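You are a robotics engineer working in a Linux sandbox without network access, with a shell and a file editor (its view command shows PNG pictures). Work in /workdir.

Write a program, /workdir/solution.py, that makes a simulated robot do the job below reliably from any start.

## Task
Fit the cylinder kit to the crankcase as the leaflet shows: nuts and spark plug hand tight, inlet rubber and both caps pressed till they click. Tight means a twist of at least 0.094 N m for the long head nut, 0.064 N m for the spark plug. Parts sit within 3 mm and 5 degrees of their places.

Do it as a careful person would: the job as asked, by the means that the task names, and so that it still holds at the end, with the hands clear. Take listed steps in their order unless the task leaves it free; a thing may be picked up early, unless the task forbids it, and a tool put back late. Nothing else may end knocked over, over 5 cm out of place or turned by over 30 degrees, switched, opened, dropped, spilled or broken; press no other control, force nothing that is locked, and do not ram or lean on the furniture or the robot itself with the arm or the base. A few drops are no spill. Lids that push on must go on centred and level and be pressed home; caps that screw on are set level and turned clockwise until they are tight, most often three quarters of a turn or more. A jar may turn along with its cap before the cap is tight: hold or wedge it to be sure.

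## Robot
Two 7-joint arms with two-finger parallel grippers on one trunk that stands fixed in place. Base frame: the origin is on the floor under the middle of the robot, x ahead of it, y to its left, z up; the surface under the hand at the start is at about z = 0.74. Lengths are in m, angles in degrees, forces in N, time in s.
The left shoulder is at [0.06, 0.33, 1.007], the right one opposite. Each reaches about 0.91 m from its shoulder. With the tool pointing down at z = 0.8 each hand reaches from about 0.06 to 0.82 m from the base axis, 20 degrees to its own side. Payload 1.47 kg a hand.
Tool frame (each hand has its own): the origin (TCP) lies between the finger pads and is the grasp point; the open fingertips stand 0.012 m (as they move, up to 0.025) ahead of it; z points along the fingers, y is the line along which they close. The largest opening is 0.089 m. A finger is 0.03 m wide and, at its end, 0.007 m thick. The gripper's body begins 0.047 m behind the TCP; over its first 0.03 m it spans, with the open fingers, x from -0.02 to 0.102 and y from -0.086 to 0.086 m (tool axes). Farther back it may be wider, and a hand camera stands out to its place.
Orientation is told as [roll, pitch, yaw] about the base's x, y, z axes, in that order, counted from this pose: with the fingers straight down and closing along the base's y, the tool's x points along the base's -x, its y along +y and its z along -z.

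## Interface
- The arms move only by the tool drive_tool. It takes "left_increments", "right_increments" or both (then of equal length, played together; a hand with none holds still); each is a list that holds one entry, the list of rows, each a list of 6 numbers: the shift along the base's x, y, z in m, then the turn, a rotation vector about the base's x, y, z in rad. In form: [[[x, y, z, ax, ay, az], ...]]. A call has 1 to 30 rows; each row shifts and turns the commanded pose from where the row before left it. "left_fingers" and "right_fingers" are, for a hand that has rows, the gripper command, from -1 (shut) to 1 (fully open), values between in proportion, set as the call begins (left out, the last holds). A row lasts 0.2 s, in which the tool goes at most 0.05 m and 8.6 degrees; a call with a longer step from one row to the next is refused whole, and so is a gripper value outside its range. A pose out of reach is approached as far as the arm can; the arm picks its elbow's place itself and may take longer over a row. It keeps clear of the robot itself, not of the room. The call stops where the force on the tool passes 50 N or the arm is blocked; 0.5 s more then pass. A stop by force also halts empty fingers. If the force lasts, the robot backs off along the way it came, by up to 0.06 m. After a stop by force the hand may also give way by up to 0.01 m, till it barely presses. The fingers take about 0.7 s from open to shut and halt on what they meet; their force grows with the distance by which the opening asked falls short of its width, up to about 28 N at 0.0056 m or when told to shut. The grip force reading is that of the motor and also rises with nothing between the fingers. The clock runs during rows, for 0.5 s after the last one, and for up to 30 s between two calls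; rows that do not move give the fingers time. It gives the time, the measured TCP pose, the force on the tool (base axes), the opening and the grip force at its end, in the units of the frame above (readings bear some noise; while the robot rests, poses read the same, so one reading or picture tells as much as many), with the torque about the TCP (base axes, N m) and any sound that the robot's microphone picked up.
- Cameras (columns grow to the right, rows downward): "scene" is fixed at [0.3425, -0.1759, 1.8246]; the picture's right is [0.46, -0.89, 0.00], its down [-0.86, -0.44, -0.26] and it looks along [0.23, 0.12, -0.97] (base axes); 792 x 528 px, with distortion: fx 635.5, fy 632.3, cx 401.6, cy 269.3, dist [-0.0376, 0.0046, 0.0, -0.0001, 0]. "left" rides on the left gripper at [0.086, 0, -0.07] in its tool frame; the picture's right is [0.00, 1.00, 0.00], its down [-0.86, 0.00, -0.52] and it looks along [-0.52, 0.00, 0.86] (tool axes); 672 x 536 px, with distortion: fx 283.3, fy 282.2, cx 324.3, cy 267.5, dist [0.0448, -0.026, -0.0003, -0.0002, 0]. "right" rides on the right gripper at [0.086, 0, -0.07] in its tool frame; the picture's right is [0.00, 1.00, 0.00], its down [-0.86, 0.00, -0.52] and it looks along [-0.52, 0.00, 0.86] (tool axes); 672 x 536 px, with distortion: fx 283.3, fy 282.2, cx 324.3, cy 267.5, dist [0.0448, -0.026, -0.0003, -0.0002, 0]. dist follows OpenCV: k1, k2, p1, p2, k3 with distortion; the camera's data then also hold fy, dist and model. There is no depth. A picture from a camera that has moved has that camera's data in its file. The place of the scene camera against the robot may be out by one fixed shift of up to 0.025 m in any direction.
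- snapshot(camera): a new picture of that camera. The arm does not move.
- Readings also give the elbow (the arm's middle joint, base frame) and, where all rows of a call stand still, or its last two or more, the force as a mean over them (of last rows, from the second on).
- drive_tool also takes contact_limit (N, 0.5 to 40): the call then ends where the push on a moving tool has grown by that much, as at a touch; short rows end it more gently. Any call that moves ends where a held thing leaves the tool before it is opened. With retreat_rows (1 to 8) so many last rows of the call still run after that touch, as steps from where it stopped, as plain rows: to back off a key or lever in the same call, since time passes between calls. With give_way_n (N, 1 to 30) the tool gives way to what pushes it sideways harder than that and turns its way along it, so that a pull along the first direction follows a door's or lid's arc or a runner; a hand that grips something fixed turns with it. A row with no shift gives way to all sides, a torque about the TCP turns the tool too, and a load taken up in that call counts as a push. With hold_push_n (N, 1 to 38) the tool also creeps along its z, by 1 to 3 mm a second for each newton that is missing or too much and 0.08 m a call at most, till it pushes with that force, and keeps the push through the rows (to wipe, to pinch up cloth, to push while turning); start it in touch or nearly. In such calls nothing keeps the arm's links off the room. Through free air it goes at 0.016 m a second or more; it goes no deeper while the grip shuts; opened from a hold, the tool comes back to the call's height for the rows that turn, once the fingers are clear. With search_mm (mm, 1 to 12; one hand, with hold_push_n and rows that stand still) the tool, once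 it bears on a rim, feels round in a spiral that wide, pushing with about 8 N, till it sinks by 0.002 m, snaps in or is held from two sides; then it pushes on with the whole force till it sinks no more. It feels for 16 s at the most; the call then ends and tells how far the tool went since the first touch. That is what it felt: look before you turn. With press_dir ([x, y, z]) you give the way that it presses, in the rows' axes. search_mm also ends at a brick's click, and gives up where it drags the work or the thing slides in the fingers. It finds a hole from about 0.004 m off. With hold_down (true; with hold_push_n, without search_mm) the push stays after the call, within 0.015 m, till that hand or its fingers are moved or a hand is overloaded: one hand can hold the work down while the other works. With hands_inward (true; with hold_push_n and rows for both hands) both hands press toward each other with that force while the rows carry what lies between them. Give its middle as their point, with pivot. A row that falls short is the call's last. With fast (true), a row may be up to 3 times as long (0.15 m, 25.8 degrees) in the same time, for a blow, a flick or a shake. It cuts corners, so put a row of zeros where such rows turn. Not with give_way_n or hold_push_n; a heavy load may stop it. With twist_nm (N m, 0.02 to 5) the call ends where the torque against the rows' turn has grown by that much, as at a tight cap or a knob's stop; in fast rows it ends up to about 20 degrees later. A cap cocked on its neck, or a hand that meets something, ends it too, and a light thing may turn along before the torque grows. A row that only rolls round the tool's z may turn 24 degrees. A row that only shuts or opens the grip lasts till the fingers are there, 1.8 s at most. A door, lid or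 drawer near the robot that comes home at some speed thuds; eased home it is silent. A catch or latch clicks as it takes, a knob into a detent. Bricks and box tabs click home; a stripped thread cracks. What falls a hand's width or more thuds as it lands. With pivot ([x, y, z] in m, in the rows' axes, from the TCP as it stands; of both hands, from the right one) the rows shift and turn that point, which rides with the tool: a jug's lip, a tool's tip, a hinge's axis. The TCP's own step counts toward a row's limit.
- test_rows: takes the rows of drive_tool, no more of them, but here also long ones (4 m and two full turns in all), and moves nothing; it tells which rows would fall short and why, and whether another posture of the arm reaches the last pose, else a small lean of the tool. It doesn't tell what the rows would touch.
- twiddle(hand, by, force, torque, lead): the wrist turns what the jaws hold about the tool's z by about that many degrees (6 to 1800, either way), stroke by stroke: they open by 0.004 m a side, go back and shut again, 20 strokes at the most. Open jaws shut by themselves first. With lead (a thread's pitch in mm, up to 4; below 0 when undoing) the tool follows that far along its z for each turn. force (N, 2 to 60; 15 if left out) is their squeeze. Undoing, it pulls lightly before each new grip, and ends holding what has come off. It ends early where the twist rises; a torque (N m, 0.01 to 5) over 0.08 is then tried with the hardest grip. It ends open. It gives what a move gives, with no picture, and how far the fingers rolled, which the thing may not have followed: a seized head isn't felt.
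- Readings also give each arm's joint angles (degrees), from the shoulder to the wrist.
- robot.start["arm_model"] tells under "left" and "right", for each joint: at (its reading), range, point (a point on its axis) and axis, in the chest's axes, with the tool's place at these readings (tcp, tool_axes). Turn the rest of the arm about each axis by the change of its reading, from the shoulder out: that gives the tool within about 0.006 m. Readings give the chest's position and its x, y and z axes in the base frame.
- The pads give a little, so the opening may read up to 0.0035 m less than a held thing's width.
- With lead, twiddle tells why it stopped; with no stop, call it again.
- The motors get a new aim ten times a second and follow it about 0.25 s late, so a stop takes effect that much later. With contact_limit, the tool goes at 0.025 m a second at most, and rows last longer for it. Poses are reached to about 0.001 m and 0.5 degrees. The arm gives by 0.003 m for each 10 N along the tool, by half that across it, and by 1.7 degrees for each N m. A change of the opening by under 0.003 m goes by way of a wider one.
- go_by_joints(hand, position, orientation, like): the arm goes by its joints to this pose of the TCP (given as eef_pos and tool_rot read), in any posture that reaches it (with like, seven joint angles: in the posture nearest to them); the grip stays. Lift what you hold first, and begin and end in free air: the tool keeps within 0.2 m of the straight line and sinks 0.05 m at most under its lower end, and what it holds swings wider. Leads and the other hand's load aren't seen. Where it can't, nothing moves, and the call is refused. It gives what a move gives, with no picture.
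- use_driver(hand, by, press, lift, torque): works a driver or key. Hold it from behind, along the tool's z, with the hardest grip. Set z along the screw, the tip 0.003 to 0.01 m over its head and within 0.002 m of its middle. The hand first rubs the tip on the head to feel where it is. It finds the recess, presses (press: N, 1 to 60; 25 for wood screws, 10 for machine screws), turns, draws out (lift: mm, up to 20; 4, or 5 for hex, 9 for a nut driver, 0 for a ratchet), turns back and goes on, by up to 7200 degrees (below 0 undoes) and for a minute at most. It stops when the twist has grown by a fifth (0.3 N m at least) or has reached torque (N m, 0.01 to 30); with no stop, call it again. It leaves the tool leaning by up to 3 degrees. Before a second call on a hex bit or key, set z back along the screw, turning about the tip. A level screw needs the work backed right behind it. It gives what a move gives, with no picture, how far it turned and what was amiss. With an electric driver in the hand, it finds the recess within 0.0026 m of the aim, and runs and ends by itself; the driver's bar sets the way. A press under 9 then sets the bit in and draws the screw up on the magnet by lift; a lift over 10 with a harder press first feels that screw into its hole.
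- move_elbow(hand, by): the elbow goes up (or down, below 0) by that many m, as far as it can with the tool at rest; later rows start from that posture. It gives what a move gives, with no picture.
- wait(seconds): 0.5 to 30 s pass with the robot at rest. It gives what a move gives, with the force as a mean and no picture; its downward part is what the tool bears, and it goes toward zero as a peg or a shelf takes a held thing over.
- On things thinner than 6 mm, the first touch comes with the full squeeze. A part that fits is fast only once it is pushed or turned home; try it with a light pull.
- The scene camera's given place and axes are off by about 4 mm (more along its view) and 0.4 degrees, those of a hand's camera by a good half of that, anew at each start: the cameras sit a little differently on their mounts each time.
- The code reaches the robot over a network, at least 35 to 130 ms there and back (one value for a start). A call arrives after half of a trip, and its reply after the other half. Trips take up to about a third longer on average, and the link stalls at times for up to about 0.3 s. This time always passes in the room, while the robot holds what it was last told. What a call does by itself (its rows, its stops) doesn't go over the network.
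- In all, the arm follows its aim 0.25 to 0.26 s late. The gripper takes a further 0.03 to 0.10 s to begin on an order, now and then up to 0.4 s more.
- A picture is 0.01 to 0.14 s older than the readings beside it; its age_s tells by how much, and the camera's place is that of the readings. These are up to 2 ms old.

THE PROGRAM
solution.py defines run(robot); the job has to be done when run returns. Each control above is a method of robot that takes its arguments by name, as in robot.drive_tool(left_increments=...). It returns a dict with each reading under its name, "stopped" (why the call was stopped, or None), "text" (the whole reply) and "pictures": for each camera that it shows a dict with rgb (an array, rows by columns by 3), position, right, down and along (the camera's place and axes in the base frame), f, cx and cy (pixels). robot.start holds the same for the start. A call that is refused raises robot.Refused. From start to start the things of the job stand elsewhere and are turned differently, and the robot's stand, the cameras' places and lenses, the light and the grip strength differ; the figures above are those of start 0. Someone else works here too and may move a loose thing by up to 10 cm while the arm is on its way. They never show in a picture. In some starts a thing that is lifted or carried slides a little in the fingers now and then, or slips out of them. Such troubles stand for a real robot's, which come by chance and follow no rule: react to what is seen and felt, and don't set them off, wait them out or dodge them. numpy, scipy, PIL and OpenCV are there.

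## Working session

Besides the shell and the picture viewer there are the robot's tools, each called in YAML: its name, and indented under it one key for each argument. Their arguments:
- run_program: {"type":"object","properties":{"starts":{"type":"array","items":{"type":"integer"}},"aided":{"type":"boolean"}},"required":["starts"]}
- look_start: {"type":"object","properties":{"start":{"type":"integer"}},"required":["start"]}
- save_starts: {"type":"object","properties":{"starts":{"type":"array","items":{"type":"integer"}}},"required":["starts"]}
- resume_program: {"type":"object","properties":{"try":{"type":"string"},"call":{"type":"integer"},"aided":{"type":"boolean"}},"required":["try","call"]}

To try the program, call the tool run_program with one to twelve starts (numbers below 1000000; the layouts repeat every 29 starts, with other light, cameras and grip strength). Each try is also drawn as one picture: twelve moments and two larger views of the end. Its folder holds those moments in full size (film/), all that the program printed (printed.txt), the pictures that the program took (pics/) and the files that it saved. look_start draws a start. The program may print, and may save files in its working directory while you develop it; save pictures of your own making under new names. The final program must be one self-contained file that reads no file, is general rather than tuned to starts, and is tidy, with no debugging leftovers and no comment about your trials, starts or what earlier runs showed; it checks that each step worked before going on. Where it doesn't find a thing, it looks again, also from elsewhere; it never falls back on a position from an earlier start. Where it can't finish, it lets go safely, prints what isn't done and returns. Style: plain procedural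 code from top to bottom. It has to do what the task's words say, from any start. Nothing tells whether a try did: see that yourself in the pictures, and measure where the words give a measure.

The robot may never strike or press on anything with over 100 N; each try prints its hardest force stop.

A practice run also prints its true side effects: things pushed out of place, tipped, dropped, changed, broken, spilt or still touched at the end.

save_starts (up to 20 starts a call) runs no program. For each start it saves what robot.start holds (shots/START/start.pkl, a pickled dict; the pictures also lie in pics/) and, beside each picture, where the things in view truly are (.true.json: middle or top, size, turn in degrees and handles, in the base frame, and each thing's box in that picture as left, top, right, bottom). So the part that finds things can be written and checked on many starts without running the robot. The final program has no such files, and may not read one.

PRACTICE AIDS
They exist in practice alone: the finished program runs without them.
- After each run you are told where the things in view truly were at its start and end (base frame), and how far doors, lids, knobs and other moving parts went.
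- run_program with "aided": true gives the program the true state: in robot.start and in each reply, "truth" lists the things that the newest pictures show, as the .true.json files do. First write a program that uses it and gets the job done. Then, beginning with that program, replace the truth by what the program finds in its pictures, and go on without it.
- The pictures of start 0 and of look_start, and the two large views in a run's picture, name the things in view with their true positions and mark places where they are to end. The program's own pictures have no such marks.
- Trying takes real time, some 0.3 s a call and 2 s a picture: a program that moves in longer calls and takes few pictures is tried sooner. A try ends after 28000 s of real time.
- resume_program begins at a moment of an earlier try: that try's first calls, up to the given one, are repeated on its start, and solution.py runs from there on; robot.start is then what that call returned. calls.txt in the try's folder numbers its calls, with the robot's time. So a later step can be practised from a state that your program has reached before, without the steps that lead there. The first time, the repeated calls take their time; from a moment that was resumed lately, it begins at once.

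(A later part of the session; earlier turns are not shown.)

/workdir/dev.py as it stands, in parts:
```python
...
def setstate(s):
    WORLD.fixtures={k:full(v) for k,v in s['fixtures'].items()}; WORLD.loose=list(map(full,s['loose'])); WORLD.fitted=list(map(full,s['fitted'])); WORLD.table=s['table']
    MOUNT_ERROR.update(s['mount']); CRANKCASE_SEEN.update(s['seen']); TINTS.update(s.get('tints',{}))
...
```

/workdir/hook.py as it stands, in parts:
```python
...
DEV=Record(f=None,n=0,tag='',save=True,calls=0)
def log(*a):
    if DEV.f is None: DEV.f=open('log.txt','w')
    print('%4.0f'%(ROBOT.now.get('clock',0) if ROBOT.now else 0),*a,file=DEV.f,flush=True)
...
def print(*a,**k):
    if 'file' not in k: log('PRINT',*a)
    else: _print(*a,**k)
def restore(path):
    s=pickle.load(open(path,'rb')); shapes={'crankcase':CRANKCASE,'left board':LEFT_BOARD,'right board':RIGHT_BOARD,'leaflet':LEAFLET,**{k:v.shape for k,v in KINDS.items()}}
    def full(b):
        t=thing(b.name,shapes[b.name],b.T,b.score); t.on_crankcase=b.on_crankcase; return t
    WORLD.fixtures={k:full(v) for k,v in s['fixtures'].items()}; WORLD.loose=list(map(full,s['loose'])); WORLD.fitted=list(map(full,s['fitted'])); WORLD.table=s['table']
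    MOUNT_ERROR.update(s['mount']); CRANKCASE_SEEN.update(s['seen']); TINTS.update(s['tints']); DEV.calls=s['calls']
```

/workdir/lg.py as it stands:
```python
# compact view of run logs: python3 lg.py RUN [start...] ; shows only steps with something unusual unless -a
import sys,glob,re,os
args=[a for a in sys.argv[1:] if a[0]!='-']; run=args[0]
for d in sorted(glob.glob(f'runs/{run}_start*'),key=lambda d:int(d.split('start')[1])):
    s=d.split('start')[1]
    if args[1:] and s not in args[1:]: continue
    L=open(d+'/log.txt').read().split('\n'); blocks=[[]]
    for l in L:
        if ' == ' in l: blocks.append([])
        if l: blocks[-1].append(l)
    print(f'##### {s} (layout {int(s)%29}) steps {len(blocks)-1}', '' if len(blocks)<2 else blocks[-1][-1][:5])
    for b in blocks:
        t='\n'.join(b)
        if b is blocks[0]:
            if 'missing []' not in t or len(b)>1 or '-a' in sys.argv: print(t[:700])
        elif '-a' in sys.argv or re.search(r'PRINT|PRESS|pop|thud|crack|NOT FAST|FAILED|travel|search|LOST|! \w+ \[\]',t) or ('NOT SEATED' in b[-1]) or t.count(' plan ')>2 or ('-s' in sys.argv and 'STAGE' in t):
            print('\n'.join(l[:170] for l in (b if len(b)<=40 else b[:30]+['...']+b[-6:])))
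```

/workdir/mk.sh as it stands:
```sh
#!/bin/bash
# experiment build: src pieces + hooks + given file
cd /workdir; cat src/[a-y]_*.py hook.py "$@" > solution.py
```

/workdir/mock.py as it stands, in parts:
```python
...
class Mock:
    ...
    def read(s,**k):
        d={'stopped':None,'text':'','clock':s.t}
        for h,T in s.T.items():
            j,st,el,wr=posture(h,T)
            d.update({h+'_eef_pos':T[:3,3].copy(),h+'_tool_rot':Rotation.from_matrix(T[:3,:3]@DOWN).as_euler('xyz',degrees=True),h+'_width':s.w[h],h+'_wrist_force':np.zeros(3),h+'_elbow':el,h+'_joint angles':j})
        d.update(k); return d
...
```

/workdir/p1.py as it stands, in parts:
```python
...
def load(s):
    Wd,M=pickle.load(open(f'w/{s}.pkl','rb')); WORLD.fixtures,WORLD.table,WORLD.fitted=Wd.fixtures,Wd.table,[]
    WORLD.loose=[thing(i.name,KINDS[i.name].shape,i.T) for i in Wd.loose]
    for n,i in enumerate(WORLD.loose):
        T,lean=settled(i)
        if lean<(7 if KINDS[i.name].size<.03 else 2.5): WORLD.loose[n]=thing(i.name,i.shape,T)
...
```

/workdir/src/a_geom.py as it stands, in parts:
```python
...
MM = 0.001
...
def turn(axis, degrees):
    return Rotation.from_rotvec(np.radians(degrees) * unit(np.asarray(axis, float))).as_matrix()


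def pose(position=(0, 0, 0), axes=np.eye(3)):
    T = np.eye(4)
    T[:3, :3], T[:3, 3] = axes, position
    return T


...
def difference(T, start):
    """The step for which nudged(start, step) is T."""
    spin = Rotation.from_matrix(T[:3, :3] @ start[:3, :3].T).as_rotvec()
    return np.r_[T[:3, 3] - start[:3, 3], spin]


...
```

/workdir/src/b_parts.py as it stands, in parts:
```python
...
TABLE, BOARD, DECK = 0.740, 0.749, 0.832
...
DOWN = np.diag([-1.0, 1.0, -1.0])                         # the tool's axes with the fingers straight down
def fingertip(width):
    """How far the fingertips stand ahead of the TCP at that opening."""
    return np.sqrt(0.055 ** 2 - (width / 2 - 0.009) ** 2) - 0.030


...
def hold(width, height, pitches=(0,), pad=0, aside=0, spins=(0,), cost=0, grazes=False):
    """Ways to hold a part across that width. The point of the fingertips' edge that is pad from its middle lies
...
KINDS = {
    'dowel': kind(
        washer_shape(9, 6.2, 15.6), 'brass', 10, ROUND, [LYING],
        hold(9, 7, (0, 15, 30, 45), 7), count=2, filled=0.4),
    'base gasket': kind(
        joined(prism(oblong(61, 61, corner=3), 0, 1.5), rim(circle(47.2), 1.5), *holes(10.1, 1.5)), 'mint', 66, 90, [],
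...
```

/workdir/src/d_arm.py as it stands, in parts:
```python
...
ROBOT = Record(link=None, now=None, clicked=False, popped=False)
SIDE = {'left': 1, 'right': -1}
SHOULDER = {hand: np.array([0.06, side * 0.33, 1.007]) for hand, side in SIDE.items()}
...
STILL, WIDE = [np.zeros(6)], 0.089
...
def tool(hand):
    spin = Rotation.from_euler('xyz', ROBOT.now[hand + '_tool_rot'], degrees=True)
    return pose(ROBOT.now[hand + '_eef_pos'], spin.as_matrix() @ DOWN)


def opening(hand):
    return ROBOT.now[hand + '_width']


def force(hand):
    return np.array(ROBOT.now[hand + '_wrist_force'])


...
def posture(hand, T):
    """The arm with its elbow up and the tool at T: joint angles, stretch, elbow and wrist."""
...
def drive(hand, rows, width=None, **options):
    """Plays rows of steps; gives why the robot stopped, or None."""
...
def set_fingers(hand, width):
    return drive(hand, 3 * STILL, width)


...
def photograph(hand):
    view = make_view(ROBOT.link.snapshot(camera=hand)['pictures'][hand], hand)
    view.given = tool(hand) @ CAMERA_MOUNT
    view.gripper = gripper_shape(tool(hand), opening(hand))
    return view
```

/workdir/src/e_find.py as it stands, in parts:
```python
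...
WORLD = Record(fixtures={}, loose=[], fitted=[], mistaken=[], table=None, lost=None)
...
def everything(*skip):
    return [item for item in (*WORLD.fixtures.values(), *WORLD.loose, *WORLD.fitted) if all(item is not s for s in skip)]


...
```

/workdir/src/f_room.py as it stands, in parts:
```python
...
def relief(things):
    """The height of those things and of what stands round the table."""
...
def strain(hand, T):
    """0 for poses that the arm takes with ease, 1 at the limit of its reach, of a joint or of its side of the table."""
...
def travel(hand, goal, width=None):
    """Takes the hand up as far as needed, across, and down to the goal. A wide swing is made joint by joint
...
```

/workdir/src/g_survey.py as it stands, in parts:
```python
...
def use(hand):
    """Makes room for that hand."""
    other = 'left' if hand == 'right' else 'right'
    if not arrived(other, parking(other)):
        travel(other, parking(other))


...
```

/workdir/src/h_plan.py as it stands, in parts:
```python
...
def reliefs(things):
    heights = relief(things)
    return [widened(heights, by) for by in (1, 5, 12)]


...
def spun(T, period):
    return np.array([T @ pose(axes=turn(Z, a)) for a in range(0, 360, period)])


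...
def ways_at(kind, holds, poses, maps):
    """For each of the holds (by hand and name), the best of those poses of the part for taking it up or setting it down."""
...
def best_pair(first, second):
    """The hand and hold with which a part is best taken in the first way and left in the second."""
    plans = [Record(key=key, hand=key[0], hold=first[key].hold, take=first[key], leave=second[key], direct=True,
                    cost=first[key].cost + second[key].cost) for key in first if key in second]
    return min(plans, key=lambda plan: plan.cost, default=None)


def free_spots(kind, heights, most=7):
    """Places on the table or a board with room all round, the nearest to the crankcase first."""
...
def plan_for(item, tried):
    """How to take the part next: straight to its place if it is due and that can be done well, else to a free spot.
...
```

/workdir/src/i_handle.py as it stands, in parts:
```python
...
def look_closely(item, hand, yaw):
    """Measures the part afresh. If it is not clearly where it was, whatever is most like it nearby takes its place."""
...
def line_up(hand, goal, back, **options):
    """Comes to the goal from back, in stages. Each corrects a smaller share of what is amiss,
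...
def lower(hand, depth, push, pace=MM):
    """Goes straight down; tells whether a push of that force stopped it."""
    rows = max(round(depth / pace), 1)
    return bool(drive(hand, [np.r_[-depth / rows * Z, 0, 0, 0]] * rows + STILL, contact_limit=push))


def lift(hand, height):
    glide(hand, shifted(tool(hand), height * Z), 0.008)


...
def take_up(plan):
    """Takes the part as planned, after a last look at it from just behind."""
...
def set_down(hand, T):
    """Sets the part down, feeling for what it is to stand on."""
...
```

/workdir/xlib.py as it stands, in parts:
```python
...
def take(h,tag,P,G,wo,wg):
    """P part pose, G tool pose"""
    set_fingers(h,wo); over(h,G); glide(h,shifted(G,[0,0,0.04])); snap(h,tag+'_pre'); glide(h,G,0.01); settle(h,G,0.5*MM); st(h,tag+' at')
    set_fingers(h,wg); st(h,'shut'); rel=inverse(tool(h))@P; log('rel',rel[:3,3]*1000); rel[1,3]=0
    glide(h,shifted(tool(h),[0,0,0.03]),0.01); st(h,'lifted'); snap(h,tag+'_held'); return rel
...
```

```bash
cd /workdir; python3 lg.py 027 102 103 | cut -c1-135 | grep -v " lower 4 STOP $\|    lower \(18\|5[0-9]\|6\)  \["
```

```text
##### 102 (layout 15) steps 19 4379 
   0 will drop {1, 4}
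 109 survey crank 0.66 leafl 0.82 left  0.55 right 0.69 | cap 71 cap 60 bloc 67 rubb 66 barr 65 head 49 wash 79 gask 78 wash 78 wash 77
 197 == 1 dowel call 104
 206   look dowel l #29 was 0.63 now 0.70 [680.9 351.3 740.8] y-2 t0.0 moved [-0.4 -0.5 -0.1] 
 206   plan l hold 3 cost 2.7 tilt 15>15 rise 30
 217   take #30 still 0.49 w 8.2 shift [ 0.1 -0.1  0.2] off [ 0.4 -0.1 -0. ]
 220   DROP [656.2 149.2 847. ] y73 t0.1
 222 PRINT dowel: DEV drop; trying again
 234   search dowel views 31 34 missing []
 259   look dowel r #36 was 0.30 LOST
 432   search dowel views 37 76 missing ['dowel']
 432 PRINT dowel: there is no hold for it; trying again
 595   search dowel views 77 112 missing ['dowel']
 595 PRINT dowel: there is no hold for it; trying again
 756   search dowel views 113 148 missing ['dowel']
 756 PRINT dowel: there is no hold for it; trying again
 921   search dowel views 149 184 missing ['dowel']
 921 PRINT dowel: there is no hold for it; trying again
1083   search dowel views 185 220 missing ['dowel']
1083 PRINT dowel: there is no hold for it; trying again
1247   search dowel views 221 256 missing ['dowel']
1247 PRINT dowel: there is no hold for it; trying again
1411   search dowel views 257 292 missing ['dowel']
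1411 PRINT dowel: there is no hold for it; trying again
1576   search dowel views 293 328 missing ['dowel']
1576 PRINT dowel: there is no hold for it; trying again
1744   search dowel views 329 364 missing []
1761   look dowel l #366 was 0.17 LOST
1773   search dowel views 367 370 missing []
1793   look dowel r #372 was 0.18 LOST
1971   search dowel views 373 412 missing ['dowel']
1971 PRINT dowel: there is no hold for it; trying again
...
2636 PRINT dowel: there is no hold for it; trying again
2800   search dowel views 557 592 missing ['dowel']
2800 PRINT dowel: there is no hold for it; trying again
2964   search dowel views 593 628 missing ['dowel']
2964 PRINT dowel: there is no hold for it; trying again
2964 FAILED STEP dowel
3070 == 4 head gasket call 1913
3078   look gasket l #640 was 0.78 now 0.79 [517.8 273.8 758. ] y1 t0.0 moved [-0.  -0.3  0.1] 
3078   plan l hold 2 cost 1.6 tilt 15>15 rise 5
3090   take #641 still 0.75 w 54.3 shift [ 0.1 -0.1  0.1] off [-0.4 -0.3 -0.2]
3092   DROP [571.5 112.6 821.4] y-149 t0.2
3094 PRINT head gasket: DEV drop; trying again
3112   search head gasket views 642 645 missing []
3133   look gasket r #647 was 0.89 now 0.83 [572.6 112.5 749. ] y0 t0.0 moved [-0.1 -0.1 -0.5] 
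3133   plan r hold 5 cost 4.6 tilt 0>0 rise 1
3150   take #648 still 0.80 w 62.9
3150 PRINT head gasket: the fingers missed the head gasket; trying again
3164   look gasket r #650 was 0.83 now 0.79 [572.9 112.8 749. ] y0 t0.0 moved [ 0.3  0.3 -0. ] 
3164   plan r hold 5 cost 5.6 tilt 0>0 rise 1
3183   take #651 still 0.80 w 62.8
3183 PRINT head gasket: the fingers missed the head gasket; trying again
3197   look gasket r #653 was 0.79 now 0.79 [574.9 111.4 749. ] y0 t0.0 moved [ 2.  -1.3  0. ] 
3197   plan r hold 5 cost 6.6 tilt 0>0 rise 1
3217   take #654 still 0.78 w 63.1
3217 PRINT head gasket: the fingers missed the head gasket; trying again
3233   look gasket r #656 was 0.79 now 0.83 [578.3 111.7 749.1] y-3 t0.0 moved [3.4 0.2 0.1] 
3233   plan r hold 5 cost 7.5 tilt 0>0 rise 1
3252   take #657 still 0.78 w 62.6
3252 PRINT head gasket: the fingers missed the head gasket; trying again
3268   look gasket r #659 was 0.83 now 0.83 [578.8 111.8 749. ] y-4 t0.0 moved [ 0.5  0.2 -0.1] 
3268   plan r hold 5 cost 8.6 tilt 0>0 rise 1
...
3416   look gasket r #675 was 0.85 now 0.83 [587.3 110.8 749. ] y1 t0.0 moved [-0.2  0.  -0.7] 
3416   plan r hold 5 cost 12.7 tilt 0>0 rise 1
3438   take #676 still 0.78 w 63.2
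3438 PRINT head gasket: the fingers missed the head gasket; trying again
3438 FAILED STEP head gasket
##### 103 (layout 16) steps 19 1703 
   0 will drop {2, 14}
 102 survey crank 0.71 leafl 0.84 left  0.66 right 0.62 | cap 80 cap 75 bloc 57 rubb 57 barr 65 head 44 wash 73 wash 72 gask 70 gask 70
 202 == 1 dowel call 100
 216   look dowel l #27 was 0.31 now 0.45 [658.8 145.1 744.5] y149 t90.0 moved [-0.9  0.7 -0.3] 
 216   plan l hold (210, 18) cost 19.2 tilt 18>18 STAGE [535.6 -18.2 744.5] y-91 t90.0
 232   take #28 still 0.44 w 26.0
 232 PRINT dowel: the fingers missed the dowel; trying again
 245   look dowel l #30 was 0.45 now 0.46 [648.7 153.4 744.5] y-74 t90.0 moved [-2.1 -3.  -0. ] 
 245   plan l hold (180, 0) cost 16.9 tilt 0>0 STAGE [490.9 201.7 753.1] y-74 t90.0
 262   take #31 still 0.22 w 16.2 shift [ 0.1 -0.   0. ] off [-1.6  0.6 -0.1]
 273    lower 8 STOP [ 64.1 173.1 -72.2] F [-0.9  0.1 -1.5]
 297   look dowel r #34 was 1.00 now 0.51 [489.6 202.  753.5] y-75 t90.0 moved [-0.3  0.3 -0. ] 
 297   plan r hold (270, 35) cost 9.3 tilt 35>55 rise 22
 315   take #35 still 0.60 w 8.4 shift [ 0.5 -0.   0. ] off [ 0.4 -0.5 -0.3]
 321   load #36 SLID [-0.   0.  -0.3 -6.9] w 8.4
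 337    lower 19  [-1.4 -0.  20.4] F [-0.9  2.2  1.4]
 341   sight #37 n1 0.44 [-0.   0.2  0.8] tilt 1.3 ok
 341 == 2 base gasket call 172
 351   look gasket l #39 was 0.70 now 0.69 [417.7 210.4 756.9] y-0 t0.0 moved [-0.2 -0.  -0.3] 
 351   plan l hold 0 cost 1.2 tilt 0>0 rise 32
 362   take #40 still 0.73 w 60.9 shift [ 0.1 -0.3  0.3] off [-0.5  0.2  0.2]
 364   DROP [413.2 188.1 866. ] y180 t0.1
 365    ! drive_tool ['heard: thud'] 
 365 PRINT base gasket: DEV drop; trying again
 379   search base gasket views 41 44 missing []
 396   look gasket r #46 was 0.64 now 0.63 [413.5 188.8 757.4] y87 t0.0 moved [-0.3  0.  -0.5] 
 396   plan r hold 0 cost 2.2 tilt 0>0 rise 32
 407   take #47 still 0.73 w 61.0 shift [-0.  -0.1 -0. ] off [-0.6  0.9  0.2]
 423    lower 41  [-0.7  0.6 50.8] F [ 1.1 -0.1 -0.6]
 427    lower 19  [-0.1  0.6 30.8] F [-0.2 -1.1 -0.7]
 428    centre 1 [-0.1  0.1 32.1] F [0.7 0.1 0.4]
 431   sight #49 n1 0.53 [0.5 0.3 2.7] tilt 5.3 NOT SEATED
 438   sight #51 n3 0.65 [1.  0.2 0.1] tilt 0.3 ok
 579 == 6 washer call 337
 587   look washer r #68 was 0.49 now 0.82 [ 404.  -187.7  757.4] y-0 t0.0 moved [ 0.2 -0.5  0.3] 
 587   plan r hold 0 cost 3.3 tilt 30>30 rise 9
 601    ! drive_tool [] stopped in row 3 (right hand): the held thing left the tool; the commanded pose is now the measured one
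 601   take #69 still 0.36 w 6.9 shift [ 0.1 -0.   0.2] off [0.1 2.1 0.1]
 601 PRINT washer: the part slipped from the fingers; trying again
 616   search washer views 70 73 missing []
 627   look washer l #75 was 0.48 now 0.85 [ 406.6 -145.7  757.5] y-4 t0.0 moved [-0.1  0.1  0.5] 
 627   plan l hold 0 cost 3.4 tilt 30>30 rise 9
 642   take #76 still 0.46 w 14.8 shift [-0.   0.1 -0.1] off [ 0.1 -0.5 -0.2]
 653    lower 3  [-0.3  0.3  8.7] F [-0.1 -0.8  0.6]
 656   sight #78 n1 0.00 [0. 0. 0.] tilt 0.0 NOT SEATED
 663   sight #80 n3 0.74 [0.2 0.1 0.7] tilt 0.5 ok
 809 == 10 nut call 510
 819   look nut r #103 was 0.37 now 0.33 [ 521.3 -136.2  749. ] y11 t0.0 moved [-0.3  0.2 -0.1] 
 819   plan r hold 0 cost 0.0 tilt 0>0 rise 0
 835   take #104 still 0.38 w 13.2 shift [-0.1 -0.   0. ] off [0.1 0.2 0.2]
 839    ! go_by_joints ['heard: thud'] 
 840    ! drive_tool [] stopped in row 1 (right hand): the held thing left the tool; the commanded pose is now the measured one
 840    travel right [426.  28. 977.] miss [ -0.1   0.1 -19.2  -0.1   0.1  -0.1] elbow off 3 [ 43.   7.   2. 103.  -0.  70.  -6.] [ 44.
 840 PRINT nut: the part slipped from the fingers; trying again
 840   sight #105 n1 0.11 [ 0.  -0.1  0.6] tilt 1.8 NOT SEATED
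 846   sight #107 n3 0.14 [0.1 0.1 1.2] tilt 2.3 NOT SEATED
 851   sight #109 n5 0.15 [-0.   0.   0.6] tilt 1.7 NOT SEATED
 864   search nut views 110 113 missing []
 888   look nut l #115 was 0.45 now 0.50 [512.   36.8 740. ] y30 t0.0 moved [ 0.1 -0.2 -0. ] 
 888   plan l hold 0 cost 0.6 tilt 0>0 rise 0
 911   take #116 still 0.54 w 12.8 shift [-0.2  0.2  0. ] off [-0.7 -0.6  0. ]
 919    lower 6 STOP [0.1 0.1 1.3] F [ 0.1  0.  -0.3]
 945    twiddle 360.0 4  z 128.8
 948   sight #118 n1 0.37 [-0.1  0.  -0.1] tilt 2.1 ok
 955   sight #120 n3 0.37 [ 0.  -0.1  0.3] tilt 0.3 ok
1168 == 13 nut call 659
1184   look nut l #136 was 0.30 now 0.39 [ 368.2 -210.1  746.5] y-93 t90.0 moved [ 0.6  0.7 -0.5] 
1184   plan l hold (0, 55) cost 8.7 tilt 55>35 STAGE [532.  50. 740.] y-120 t0.0
1189    travel left [ 317. -207.  783.] miss [ -6.   -3.6 -67.9  -9.4 -13.7   7.5] elbow off 50 [ 97.  29. -26. 110. -45.  40.  95.] [ 
1189   take #136 still -1.00 w 22.7
1189 PRINT nut: the left hand did not get where it should; trying again
1189   plan l hold (0, 45) cost 9.6 tilt 45>45 STAGE [ 504.  -174.   748.9] y-75 t0.0
1193    travel left [ 322. -208.  786.] miss [ -0.5  -2.7 -71.4  -7.7  -3.6   7.2] elbow off 47 [ 97.  29. -26. 109. -44.  41.  96.] [ 
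1193   take #136 still -1.00 w 22.7
1193 PRINT nut: the left hand did not get where it should; trying again
1193   plan l hold (0, 55) cost 10.0 tilt 55>35 STAGE [532.  50. 740.] y-120 t0.0
1197    travel left [ 317. -207.  783.] miss [ -5.3  -2.5 -74.2  -8.9 -13.5   6.4] elbow off 47 [ 97.  29. -26. 109. -44.  41.  96.] [ 
1197   take #136 still -1.00 w 22.7
1197 PRINT nut: the left hand did not get where it should; trying again
1197   plan l hold (0, 45) cost 10.9 tilt 45>45 STAGE [ 504.  -174.   748.9] y-75 t0.0
1200    travel left [ 322. -208.  786.] miss [ -0.6  -2.7 -71.2  -7.8  -3.5   7.1] elbow off 47 [ 97.  29. -26. 109. -44.  41.  96.] [ 
1200   take #136 still -1.00 w 22.7
1200 PRINT nut: the left hand did not get where it should; trying again
1200   plan l hold (0, 55) cost 11.3 tilt 55>35 STAGE [532.  50. 740.] y-120 t0.0
1204    travel left [ 317. -207.  783.] miss [ -5.3  -2.5 -74.2  -8.9 -13.4   6.4] elbow off 47 [ 97.  29. -26. 109. -44.  41.  96.] [ 
1204   take #136 still -1.00 w 22.7
1204 PRINT nut: the left hand did not get where it should; trying again
1204   plan l hold (180, -45) cost 11.6 tilt 45>45 STAGE [616. -58. 740.] y-75 t0.0
1214    travel left [ 323. -208.  787.] miss [ -0.1   0.2 -84.7  -0.1  -2.6   0.2] elbow off 7 [ 80.  25.  -5. 108. -56.  48. -68.] [ 7
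1214   take #136 still -1.00 w 22.7
1214 PRINT nut: the left hand did not get where it should; trying again
1214   plan l hold (0, 45) cost 12.5 tilt 45>45 STAGE [ 504.  -174.   748.9] y-75 t0.0
1224    travel left [ 322. -208.  786.] miss [ -0.1  -0.4 -83.8   0.1  -2.8   0. ] elbow off 18 [ 84.  25. -11. 108. -54.  46. 111.] [ 
1224   take #136 still -1.00 w 22.7
1224 PRINT nut: the left hand did not get where it should; trying again
...
1312 PRINT nut: the left hand did not get where it should; trying again
1312   plan l hold (0, 45) cost 18.9 tilt 45>45 STAGE [ 504.  -174.   748.9] y-75 t0.0
1323    travel left [ 322. -208.  786.] miss [ -0.9   0.4 -83.3  -0.2  -3.1  -0. ] elbow off 20 [ 84.  26. -10. 108. -53.  46. 110.] [ 
1323   take #136 still -1.00 w 22.7
1323 PRINT nut: the left hand did not get where it should; trying again
1323 FAILED STEP nut
1323 == 14 spark plug call 708
1338   look k plug r #138 was 0.40 now 0.42 [ 389.  -383.2  741.1] y18 t0.0 moved [ 0.6 -0.9  0.7] 
1338   plan r hold 1 cost 0.0 tilt 0>0 rise 0
1349   take #139 still 0.38 w 11.7 shift [-0.1  0.1 -0.2] off [-0.1  0.3 -0.2]
1351   DROP [ 390.  -249.6  855.3] y140 t0.4
1353    ! drive_tool ['heard: thud'] 
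1353 PRINT spark plug: DEV drop; trying again
1364   search spark plug views 140 143 missing []
1373   look k plug r #145 was 0.36 now 0.41 [ 390.5 -250.8  749.6] y52 t0.0 moved [-0.1 -0.5 -0.1] 
1373   plan r hold 2 cost 0.3 tilt 0>0 rise 0
1384   take #146 still 0.35 w 12.1 shift [-0.  0.  0.] off [-0.3  0.1 -0. ]
1395    lower 7 STOP [0.2 0.  9.7] F [-0.5  0.5 -0.2]
1454    twiddle 1060.0 7  z 151.8
1507    twiddle 534.0 6 the twist at the wrist rose to the torque asked for z 150.5
1510   sight #148 n1 0.43 [-0.1 -0.1  0.8] tilt 0.7 ok
```

```bash
cd /workdir
awk '{print}' runs/027_start100/calls.txt | sed -n '200,232p' | cut -c1-170; ls runs/027_start100 | grep -v pkl
```

```text
200 349.6 s drive_tool
201 351.2 s drive_tool
202 353.1 s drive_tool
203 356.6 s go_by_joints
204 357.8 s drive_tool
205 357.9 s snapshot
206 359.3 s drive_tool
207 362.3 s go_by_joints
208 363.5 s drive_tool
209 363.8 s snapshot
210 366.3 s drive_tool
211 368.5 s go_by_joints
212 369.9 s drive_tool
213 370.0 s snapshot
214 371.1 s drive_tool
215 372.3 s drive_tool
216 373.5 s drive_tool
217 374.7 s drive_tool
218 376.1 s drive_tool
219 378.2 s drive_tool
220 380.0 s drive_tool
221 381.8 s drive_tool
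222 383.2 s drive_tool
223 385.8 s drive_tool
224 388.8 s go_by_joints
225 389.8 s drive_tool
226 392.6 s go_by_joints
227 394.8 s drive_tool
228 394.9 s snapshot
229 396.8 s drive_tool
230 396.9 s snapshot
231 400.3 s drive_tool
232 400.4 s snapshot
calls.txt
film
film.png
last.txt
log.txt
pics
printed.txt
solution.py
state00.pk
state01.pk
state02.pk
state03.pk
state04.pk
state05.pk
state06.pk
state07.pk
state08.pk
state09.pk
state10.pk
state11.pk
state12.pk
state13.pk
state14.pk
state15.pk
state16.pk
state17.pk
state18.pk
```

```bash
cd /workdir; grep -n "^ *[0-9]* *11[89][0-9]\|11[89][0-9]\.[0-9]" runs/027_start103/calls.txt | head -8 | cut -c1-260; cat v1.py xlib.py | head -60
```

```text
666:666 1180.5 s drive_tool
667:667 1183.0 s go_by_joints
668:668 1183.9 s drive_tool
669:669 1184.0 s snapshot
670:670 1189.4 s drive_tool
671:671 1193.2 s drive_tool
672:672 1196.8 s drive_tool
# python3 v1.py run start views... : whole pictures with the world model drawn in
from dev import *
def whole(v,scale=1,gain=1.3,items=None):
    im=np.clip(255*(v.rgb/255)**(1/gain),0,255).astype(np.uint8)[::-1,::-1].copy(); h,w=im.shape[:2]
    for it in items or everything():
        e=it.shape.edges[visible_edges(it.shape,it.T,v,most=1500)]
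        for p in project(v,carry(it.T,e[:,:3])) if len(e) else []:
            im[int(h-1-p[1]+.5),int(w-1-p[0]+.5)]=(255,0,255) if it.name in WORLD.fixtures else (0,255,255)
    cv2.putText(im,v.name,(5,15),0,0.5,(255,255,0),1)
    return cv2.resize(im,None,fx=scale,fy=scale,interpolation=cv2.INTER_AREA)
if __name__=='__main__':
    run,start=map(int,sys.argv[1:3]); ns=list(map(int,sys.argv[3:])); vs=[P(run,start,n) for n in ns]
    if ns[-1]<17: setstate(pickle.load(open(f'runs/{run:03d}_start{start}/state00.pk','rb')))
    save('a',grid([whole(v,1 if len(vs)<5 else .7) for v in vs],2 if len(vs)<5 else 3))
# ---- experiment helpers (not part of the solution)
import pickle
np.set_printoptions(precision=2,suppress=True,linewidth=200)
def init(robot): ROBOT.link=robot; ROBOT.now=robot.start; ROBOT.f=open('log.txt','w')
def log(*a): print(*a,file=ROBOT.f,flush=True)
def snap(h,name):
    r=ROBOT.link.snapshot(camera=h); d={k:v for k,v in ROBOT.now.items() if k!='pictures'}; d['truth']=r.get('truth'); d['hand']=h
    pickle.dump((r['pictures'][h],d),open(name+'.pkl','wb'))
def st(h,tag):
    T=tool(h); t=ROBOT.now['text']; import re
    extra=[l for l in t.split('\n') if not re.match(r'(left|right)[_ ]|chest|clock',l)]
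    log(tag,'tcp',T[:3,3]*1000,'tipz-deck %.1f'%((T[2,3]+T[2,2]*fingertip(opening(h))-DECK)*1000),'w %.1f'%(opening(h)*1000),'F',force(h),'M',np.array(ROBOT.now[h+'_ft_torque']),' | '.join(extra)[:330])
def down(yaw,tilt=0): return turn(Z,yaw)@turn(Y,-tilt)@DOWN
def tipat(p,yaw,w,dx=0,tilt=0):
    R=down(yaw,tilt); return pose(np.array(p)-R@[dx,0,fingertip(w)],R)
def over(h,T,z=1.0):
    a=tool(h)
    if a[2,3]<z-0.005: glide(h,shifted(a,[0,0,z-a[2,3]]))
    a=tool(h); b=shifted(T,[0,0,max(z-T[2,3],0)])
    ja,jb=posture(h,a)[0][6],posture(h,b)[0][6]
    if abs(ja-jb)>100: 
        if not jump(h,b): log('jump refused')
    glide(h,b)
def settle(h,T,within=0.25*MM):
    for k in range(12):
        e=difference(T,tool(h))
        if np.linalg.norm(e[:2])<within and abs(e[2])<2*within: break
        e[:3]*=0.5; drive(h,[np.r_[0,0,2*MM,0,0,0]+e,np.r_[0,0,-2*MM,0,0,0]]+2*STILL)
    return k
def look_pose(target,dist,elev,az,up=14):
    R=down(az,90-elev-31.16+up); e,a=np.radians(elev),np.radians(az)
    c=np.array(target)-dist*np.array([np.cos(e)*np.cos(a),np.cos(e)*np.sin(a),-np.sin(e)])
    return pose(c-R@CAMERA_MOUNT[:3,3],R)
C=pose([0.4953,0.0241,DECK],turn(Z,-85.1))
def at(x,y,z): return carry(C,np.array([x,y,z])*MM)
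def take(h,tag,P,G,wo,wg):
    """P part pose, G tool pose"""
    set_fingers(h,wo); over(h,G); glide(h,shifted(G,[0,0,0.04])); snap(h,tag+'_pre'); glide(h,G,0.01); settle(h,G,0.5*MM); st(h,tag+' at')
    set_fingers(h,wg); st(h,'shut'); rel=inverse(tool(h))@P; log('rel',rel[:3,3]*1000); rel[1,3]=0
    glide(h,shifted(tool(h),[0,0,0.03]),0.01); st(h,'lifted'); snap(h,tag+'_held'); return rel
def lower(h,d,lim=4,row=1.0):
    return drive(h,[np.r_[0,0,-row*MM,0,0,0]]*int(round(d/row)),contact_limit=lim)
def zof(h,rel): return ((tool(h)@rel)[2,3]-DECK)*1000
def inspect(h,tag,z,az=40,el=45,d=0.2,x=0):
    set_fingers(h,0.089); L=look_pose(at(x,0,z),d,el,az); over(h,L,1.03); glide(h,L); snap(h,tag)
MOUNT_ERROR.update(left=nudged(np.eye(4),np.array([-0.000147, 0.002666, 0.000728, -0.000102, 0.003162, -0.002949])), right=nudged(np.eye(4),np.array([0.002029, -0.001015, 0.004399, 0.003366, -0.001744, 0.001037])))
```

```bash
cd /workdir; grep -n "== 0" runs/027_start101/log.txt; grep -n " 10[0-9]\.[0-9] s" runs/027_start101/calls.txt; cat > x10.py <<'EOF'

STATE='/workdir/runs/027_start101/state00.pk'
EOF
python3 - <<'EOF'
import pickle,base64
b=base64.b64encode(open('/workdir/runs/027_start101/state00.pk','rb').read()).decode()
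print(len(b))
EOF
grep -n "restore(" x*.py | head -3
```

```text
3: 102 == 0 dowel call 69
67:67 101.2 s go_by_joints
68:68 102.2 s drive_tool
69:69 102.3 s snapshot
221176
```

```bash
cd /workdir; cat > x10.py <<'EOF'

def st(h,tag):
    T=tool(h); log('   ',tag,'tip-table %.2f'%((T[2,3]+T[2,2]*fingertip(opening(h))-TABLE)*1000),'w %.1f'%(opening(h)*1000),'F',force(h),'grip',ROBOT.now[h+'_grasp_force'])
def reach_tests():
    rng=np.random.default_rng(1); out=[]
    for h,s in SIDE.items():
        use(h); travel(h,pose([.42,s*.05,1.0],turn(Z,s*120)@DOWN)); n=0
        while n<110:
            T=pose([rng.uniform(.24,.5),s*rng.uniform(-.3,.45),rng.choice([.77,.8,.95])],turn(Z,rng.uniform(0,360))@turn(Y,rng.choice([0,0,20,-20,35,-35,55]))@DOWN)
            w=posture(h,T)[3]
            if strain(h,T)<1 and w[0]<.33:
                n+=1; r=ROBOT.link.test_rows(**{h+'_increments':[[difference(T,tool(h)).tolist()]]}); out.append((h,T,r['text']))
    pickle.dump(out,open('reach.pk','wb'))
def run(robot):
    ROBOT.link, ROBOT.now = robot, robot.start
    restore('/workdir/runs/027_start101/state00.pk'); DEV.n=100
    reach_tests()
    for name in ('head gasket','base gasket','washer'):
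        kind=KINDS[name]; first=lambda: [i for i in WORLD.loose if i.name==name][-1]
        h='right' if name=='washer' else 'left'
        mine=lambda holds: {(h,i):x for i,x in enumerate(holds)}
        def plan(holds):
            it=first(); t=ways_at(kind,mine(holds),spun(it.T,kind.symmetry),reliefs(everything(it))); p=best_pair(t,t); p.item=it; p.leave.rise=0; return p
        look_closely(first(),h,180); p=plan([x for x in kind.holds if x.straight and not x.grazes]); take_up(p)
        spot=min(free_spots(kind,relief(everything())),key=lambda s:np.linalg.norm(s-SHOULDER[h])); log('spot',spot*1000)
        set_down(h,pose(spot,p.take.T[:3,:3]))
        for push,short,mode in ((2,6.5,''),(2,2,''),(6,6.5,''),(6,2,''),(2,6.5,'hold'),(0,6.5,'back'),(2,3.5,'wide')):
          try:
            log('TRIAL',name,push,short,mode)
            look_closely(first(),h,180); p=plan([x for x in kind.holds if x.grazes]); goal=p.take.T@p.hold.tool; w=p.hold.width
            travel(h,goal@pose([0,0,-.015]),w+(8 if mode=='wide' else 4)*MM); line_up(h,goal@pose([0,0,-2*MM]),.013*Z); st(h,'over')
            lower(h,6*MM,push or 2,.5*MM); st(h,'touch')
            if mode=='back': drive(h,[np.r_[0,0,.8*MM,0,0,0]]+2*STILL); st(h,'back')
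            if mode=='hold': drive(h,5*STILL,w-short*MM,hold_push_n=5)
            else: set_fingers(h,w-short*MM)
            st(h,'shut'); photograph(h); lift(h,.008); st(h,'lifted'); photograph(h)
            if opening(h)>w-3*MM:
                set_fingers(h,w-6.5*MM); st(h,'firm')
            lower(h,9*MM,2); set_fingers(h,w+8*MM); lift(h,.02)
          except Trouble as t:
            log('trouble',t); set_fingers(h,w+8*MM); lift(h,.02)
EOF
./mk.sh x10.py
```

```text
(no output)
```

resume_program:
  try: "027_start101"
  call: 69

```text
start 101: the program ran to its end; ended at 828 s after 743 calls; force stops 0; side effects: none; picture: runs/028_start101/film.png
truly, at the start (base frame, m): crankcase stand middle [0.515, -0.009, 0.833], turned -16.0 degrees; hollow dowel middle [0.709, 0.405, 0.748], turned 45.0 degrees; hollow dowel middle [0.369, -0.035, 0.748], turned 159.0 degrees; green base gasket middle [0.453, 0.165, 0.758], turned -84.0 degrees; cylinder barrel middle [0.612, 0.249, 0.791], turned -11.0 degrees; copper head gasket middle [0.491, 0.283, 0.758], turned -84.0 degrees; cylinder head middle [0.714, -0.291, 0.76], turned 160.0 degrees; head washer middle [0.445, -0.16, 0.758], turned -90.0 degrees; head washer middle [0.445, -0.202, 0.758], turned -90.0 degrees; head washer middle [0.445, -0.244, 0.758], turned -90.0 degrees; head washer middle [0.445, -0.286, 0.758], turned -90.0 degrees; reed valve block middle [0.418, 0.403, 0.756], turned 72.0 degrees; long head nut middle [0.382, -0.138, 0.753], turned -23.0 degrees; long head nut middle [0.676, -0.094, 0.753], turned -80.0 degrees; long head nut middle [0.68, -0.385, 0.753], turned -21.0 degrees; long head nut middle [0.443, -0.392, 0.753], turned 57.0 degrees
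truly, at the end (base frame, m): crankcase stand middle [0.515, -0.009, 0.833], turned -16.0 degrees; hollow dowel middle [0.709, 0.405, 0.748], turned 45.0 degrees; hollow dowel middle [0.369, -0.035, 0.748], turned 159.0 degrees; green base gasket middle [0.731, 0.213, 0.741], turned -84.0 degrees; cylinder barrel middle [0.612, 0.249, 0.791], turned -11.0 degrees; copper head gasket middle [0.672, 0.071, 0.741], turned -80.0 degrees; cylinder head middle [0.714, -0.291, 0.76], turned 160.0 degrees; head washer middle [0.445, -0.16, 0.758], turned -90.0 degrees; head washer middle [0.445, -0.202, 0.758], turned -90.0 degrees; head washer middle [0.406, -0.087, 0.741], turned -84.0 degrees; reed valve block middle [0.418, 0.403, 0.756], turned 72.0 degrees; long head nut middle [0.382, -0.138, 0.753], turned -23.0 degrees; long head nut middle [0.676, -0.094, 0.753], turned -80.0 degrees; long head nut middle [0.68, -0.385, 0.753], turned -21.0 degrees; long head nut middle [0.443, -0.392, 0.753], turned 57.0 degrees; red plug cap middle [0.497, -0.18, 0.774], turned 17.0 degrees
```

```bash
cd /workdir; grep -v "look \|lower \| over " runs/028_start101/log.txt | cut -c5-120 | sed 's/tip-table/z/; s/  */ /g' | awk '/TRIAL/{printf "\n"} {printf "%s |", $0}' | cut -c1-400; python3 - <<'EOF'
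import pickle,re,collections
o=pickle.load(open('/workdir/runs/028_start101/reach.pk','rb'))
c=collections.Counter(re.sub(r'[\d.]+','N',t)[:330] for h,T,t in o)
print()
for k,v in c.most_common(12): print(v,k)
EOF
```

```text
 plan l hold 0 cost 0.0 tilt 0>0 rise 0 | take #103 still 0.69 w 54.7 shift [ 0.1 -0.1 0. ] off [-0.4 -0.5 0.2] | spot [668. 70. 740.] |
 TRIAL head gasket 2 6.5  | touch z 0.32 w 58.8 F [-0.6 0.1 -0.2] grip 0.0 | shut z 1.69 w 47.3 F [-2.1 0.6 6. ] grip 2.5 | lifted z 6.57 w 47.9 F [0.1 0.4 0.6] grip 0.1 |
 TRIAL head gasket 2 2  | touch z 0.22 w 58.8 F [ 0.7 -0.3 0.6] grip 0.1 | shut z 0.23 w 54.0 F [ 0.8 -0.6 2.7] grip 2.4 | lifted z 7.03 w 54.0 F [ 0.1 0.5 -0.5] grip 2.4 | firm z 6.30 w 48.8 F [ 0.3 -0.4 -0.3] grip 0.0 |
 TRIAL head gasket 6 6.5  | touch z 0.34 w 58.9 F [-0.1 -0.2 4.2] grip 0.4 | shut z 0.63 w 53.4 F [-2.3 0.8 7.2] grip 15.7 | ! drive_tool [] stopped in row 4 (left hand): the held thing left the tool; the commanded pose is now the measur | trouble the part slipped from the fingers |
 TRIAL head gasket 6 2  | touch z 0.24 w 58.9 F [-1.4 0. 4. ] grip 1.6 | ! drive_tool [] stopped in row 3 (left hand): the held thing left the tool; the commanded pose is now the measur | trouble the part slipped from the fingers |
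 TRIAL head gasket 2 6.5 hold | touch z 0.08 w 58.6 F [-0.3 0.5 0.6] grip 0.0 | shut z 1.51 w 48.9 F [0. 0. 5.] grip 1.3 | lifted z 5.89 w 48.7 F [0.4 0.2 0.5] grip 0.0 |
 TRIAL head gasket 0 6.5 back | touch z 0.32 w 58.8 F [ 0. -0.4 0.4] grip 0.1 | back z 1.32 w 58.8 F [-0.4 -1. 0.3] grip 0.0 | shut z 1.71 w 48.9 F [ 0. -0.9 2.8] grip 0.1 | lifted z 7.01 w 48.9 F [-0.6 0.1 -0.2] grip 0.0 |
 TRIAL head gasket 2 3.5 wide | touch z 0.31 w 63.0 F [-0.3 -0.1 0.5] grip 0.5 | shut z 1.45 w 51.1 F [-2. 1.2 6.4] grip 2.4 | ! drive_tool [] stopped in row 3 (left hand): the held thing left the tool; the commanded pose is now the measur | trouble the part slipped from the fingers | plan l hold 0 cost 0.0 tilt 0>0 rise 0 | take #131 still 0.68 w 60.9 shift [-0. -0.6 0.6] off [ 0. -0. 0.] | spot 
 TRIAL base gasket 2 6.5  | touch z 0.08 w 64.6 F [0.1 0.2 0.7] grip 0.2 | shut z 2.11 w 52.7 F [1.5 0.3 4.6] grip 1.5 | lifted z 5.50 w 54.4 F [ 0.3 1.1 -0.6] grip 0.1 |
 TRIAL base gasket 2 2  | touch z 0.43 w 64.8 F [-0.9 0.8 0.4] grip 0.1 | shut z 1.50 w 59.2 F [-0.4 -1.1 2. ] grip 0.6 | lifted z 6.32 w 58.8 F [-0.4 0.5 -0.3] grip 0.1 | firm z 5.46 w 54.2 F [-0.7 0.9 0.5] grip 0.1 |
 TRIAL base gasket 6 6.5  | touch z 0.29 w 65.5 F [-1.6 -0.1 3.8] grip 0.5 | shut z 2.05 w 54.1 F [-1.1 0.5 8.4] grip 2.9 | ! drive_tool [] stopped in row 4 (left hand): the held thing left the tool; the commanded pose is now the measur | trouble the part slipped from the fingers |
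 TRIAL base gasket 6 2  | touch z 0.24 w 65.3 F [-0.8 -0.1 3.2] grip 0.4 | shut z 1.41 w 59.7 F [ 1.2 -0.6 4.8] grip 1.3 | lifted z 4.72 w 58.8 F [ 0.5 0.2 -0.7] grip 0.0 | firm z 3.93 w 54.0 F [0.1 0.6 0.8] grip 0.1 |
 TRIAL base gasket 2 6.5 hold | touch z 0.10 w 64.7 F [1. 0.1 1.2] grip 0.2 | shut z 1.78 w 53.7 F [-0.7 0.4 4.9] grip 0.4 | lifted z 5.38 w 53.7 F [0.8 1. 1.1] grip 0.1 |
 TRIAL base gasket 0 6.5 back | touch z 0.25 w 64.9 F [ 0. -0.1 0.4] grip 0.3 | back z 1.15 w 64.9 F [0.3 0. 0.7] grip 0.0 | shut z 2.23 w 54.0 F [1. 0.1 4. ] grip 0.2 | lifted z 7.43 w 54.0 F [ 0.5 -0.1 0.5] grip 0.1 |
 TRIAL base gasket 2 3.5 wide | touch z 0.65 w 69.3 F [0.5 0.9 1.6] grip 0.9 | shut z 1.51 w 57.7 F [-2.1 -1. 6.3] grip 2.0 | lifted z 5.21 w 57.2 F [-0.3 0.3 0.4] grip 0.0 | plan r hold 0 cost 4.0 tilt 0>0 rise 0 | take #162 still 0.73 w 14.9 shift [-0. 0. -0.1] off [-0.6 0.4 -0.3] | spot [412. -90. 740.] |
 TRIAL washer 2 6.5  | touch z 0.40 w 18.2 F [0.1 0.2 0.5] grip 0.1 | shut z 2.04 w 7.8 F [-0.9 -0.3 4.4] grip 0.0 | lifted z 8.04 w 7.8 F [ 0.3 -0.9 0.5] grip 0.1 |
 TRIAL washer 2 2  | touch z 0.30 w 18.8 F [ 0.1 -0.2 0.2] grip 0.1 | shut z 1.95 w 13.3 F [-0.5 -0.7 2.4] grip 1.3 | lifted z 8.16 w 12.8 F [0.5 0.9 0.5] grip 0.0 | firm z 8.36 w 7.3 F [ 0.1 0.3 -0.5] grip 0.1 |
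 TRIAL washer 6 6.5  | touch z 0.50 w 18.8 F [0.1 0.4 0.4] grip 0.1 | shut z 2.25 w 7.6 F [-0.1 -0.5 2.9] grip 0.0 | lifted z 8.45 w 7.6 F [-0.5 0. 0. ] grip 0.0 |
 TRIAL washer 6 2  | touch z 0.40 w 19.1 F [ 0.1 -0.5 0.6] grip 0.1 | shut z 1.86 w 12.8 F [-0.7 -0.7 4.1] grip 0.3 | lifted z 9.26 w 12.8 F [ 0.5 -0.5 -0.1] grip 0.1 | firm z 9.46 w 7.4 F [ 0.6 -0.1 -0.8] grip 0.1 |
 TRIAL washer 2 6.5 hold | touch z 0.50 w 18.7 F [-0.1 -0.4 0.5] grip 0.2 | shut z 1.95 w 7.5 F [-1.5 -0.8 5.8] grip 0.6 | lifted z 7.65 w 7.5 F [-0.7 -0.6 0.5] grip 0.0 |
 TRIAL washer 0 6.5 back | touch z 0.30 w 18.3 F [ 0.1 -0.3 0.4] grip 0.1 | back z 1.20 w 18.3 F [0.2 0.2 0.6] grip 0.0 | shut z 2.09 w 8.8 F [0.9 0.7 1.5] grip 0.1 | lifted z 9.39 w 8.8 F [1. 0.8 0.1] grip 0.0 |
 TRIAL washer 2 3.5 wide | touch z 0.25 w 22.8 F [ 0.1 0.3 -0.1] grip 0.0 | shut z 2.20 w 11.3 F [0.8 0.4 3. ] grip 1.7 | ! drive_tool [] stopped in row 3 (right hand): the held thing left the tool; the commanded pose is now the measu | trouble the part slipped from the fingers |

215 every row is in reach
1 left hand would fall short: row N (row N: the arm would meet the robot's body; short by N m and N degrees; another posture of the arm reaches the last pose)
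1 left hand would fall short: row N (row N: joint N, N at its end (N is at the shoulder); short by N m and N degrees; another posture of the arm reaches the last pose)
1 left hand would fall short: row N (row N: the arm would meet the other arm; short by N m and N degrees; no clear posture reaches the last pose from here; it does with the tool turned by [-N, N, -N] degrees about the base axes)
1 left hand would fall short: row N (row N: joint N at its end (N is at the shoulder); short by N m and N degrees; another posture of the arm reaches the last pose)
1 right hand would fall short: row N (row N: joint N, N at its end (N is at the shoulder); short by N m and N degrees; another posture of the arm reaches the last pose)
```

```bash
cd /workdir; export OMP_NUM_THREADS=1 OPENBLAS_NUM_THREADS=1
cat > /tmp/t3.py <<'EOF'
import sys; sys.path.insert(0,'/workdir')
from dev import *
o=pickle.load(open('/workdir/runs/028_start101/reach.pk','rb')); rows=[]
for h,T,t in o:
    j,st,el,w=posture(h,T); f=T[:3,3]-.247*T[:3,2]; rows.append((min(w[0],f[0]),h[0],(w*1000).round(),(f*1000).round(),t[28:75] if 'every' not in t else 'ok'))
rows.sort(key=lambda r:r[0])
for r in rows[:14]+[r for r in rows[14:] if r[-1]!='ok']: print(*r[1:])
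setstate(pickle.load(open('/workdir/runs/027_start103/state13.pk','rb')))
it=[i for i in WORLD.loose if i.name=='nut'][0]; p=plan_for(it,Counter()); T=p.take.T@p.hold.tool; print(p.key,posture(p.hand,T),T[:3,3]-.247*T[:3,2])
EOF
python3 /tmp/t3.py
```

```text
l [121. -43. 994.] [ 90. -88. 942.] ok
r [ 117. -125. 1125.] [ 150. -185. 1092.] ok
l [ 134. -152. 1031.] [ 121. -221. 1002.] row 1 (row 1: the arm would meet the other arm;
l [ 151.   63. 1038.] [ 139.   -3. 1002.] ok
r [ 175.   -3. 1145.] [ 151.   69. 1152.] ok
l [ 152.  137. 1185.] [ 172.   64. 1182.] ok
l [ 162.  243. 1137.] [ 234.  225. 1152.] ok
r [ 170.   35. 1188.] [ 187.  100. 1152.] ok
r [ 178. -114. 1043.] [ 171.  -39. 1032.] ok
l [ 173.  113. 1182.] [ 193.   39. 1182.] ok
l [ 174.  433. 1035.] [ 219.  371. 1032.] row 1 (row 1: the arm would meet the robot's bo
r [ 203.  -56. 1009.] [ 177.   15. 1002.] ok
r [ 179. -277. 1197.] [ 249. -247. 1197.] ok
r [ 180. -385. 1047.] [ 249. -417. 1047.] ok
r [ 205. -340. 1036.] [ 183. -413. 1032.]  row 1 (row 1: joint 2, 4 at its end (1 is at t
l [ 223.  389. 1035.] [ 261.  455. 1032.] row 1 (row 1: joint 7 at its end (1 is at the s
l [ 262.  423. 1155.] [ 309.  483. 1152.] row 1 (row 1: joint 2, 7 at its end (1 is at th
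('left', (0, 55)) (array([ 77.9702,  42.6334,   0.    , 101.323 , -75.3071,  56.2237, 135.9874]), np.float64(0.503951036879238), array([0.1094, 0.0981, 1.187 ]), array([ 0.1645, -0.1603,  0.9557])) [ 0.1341 -0.2137  0.9109]
```

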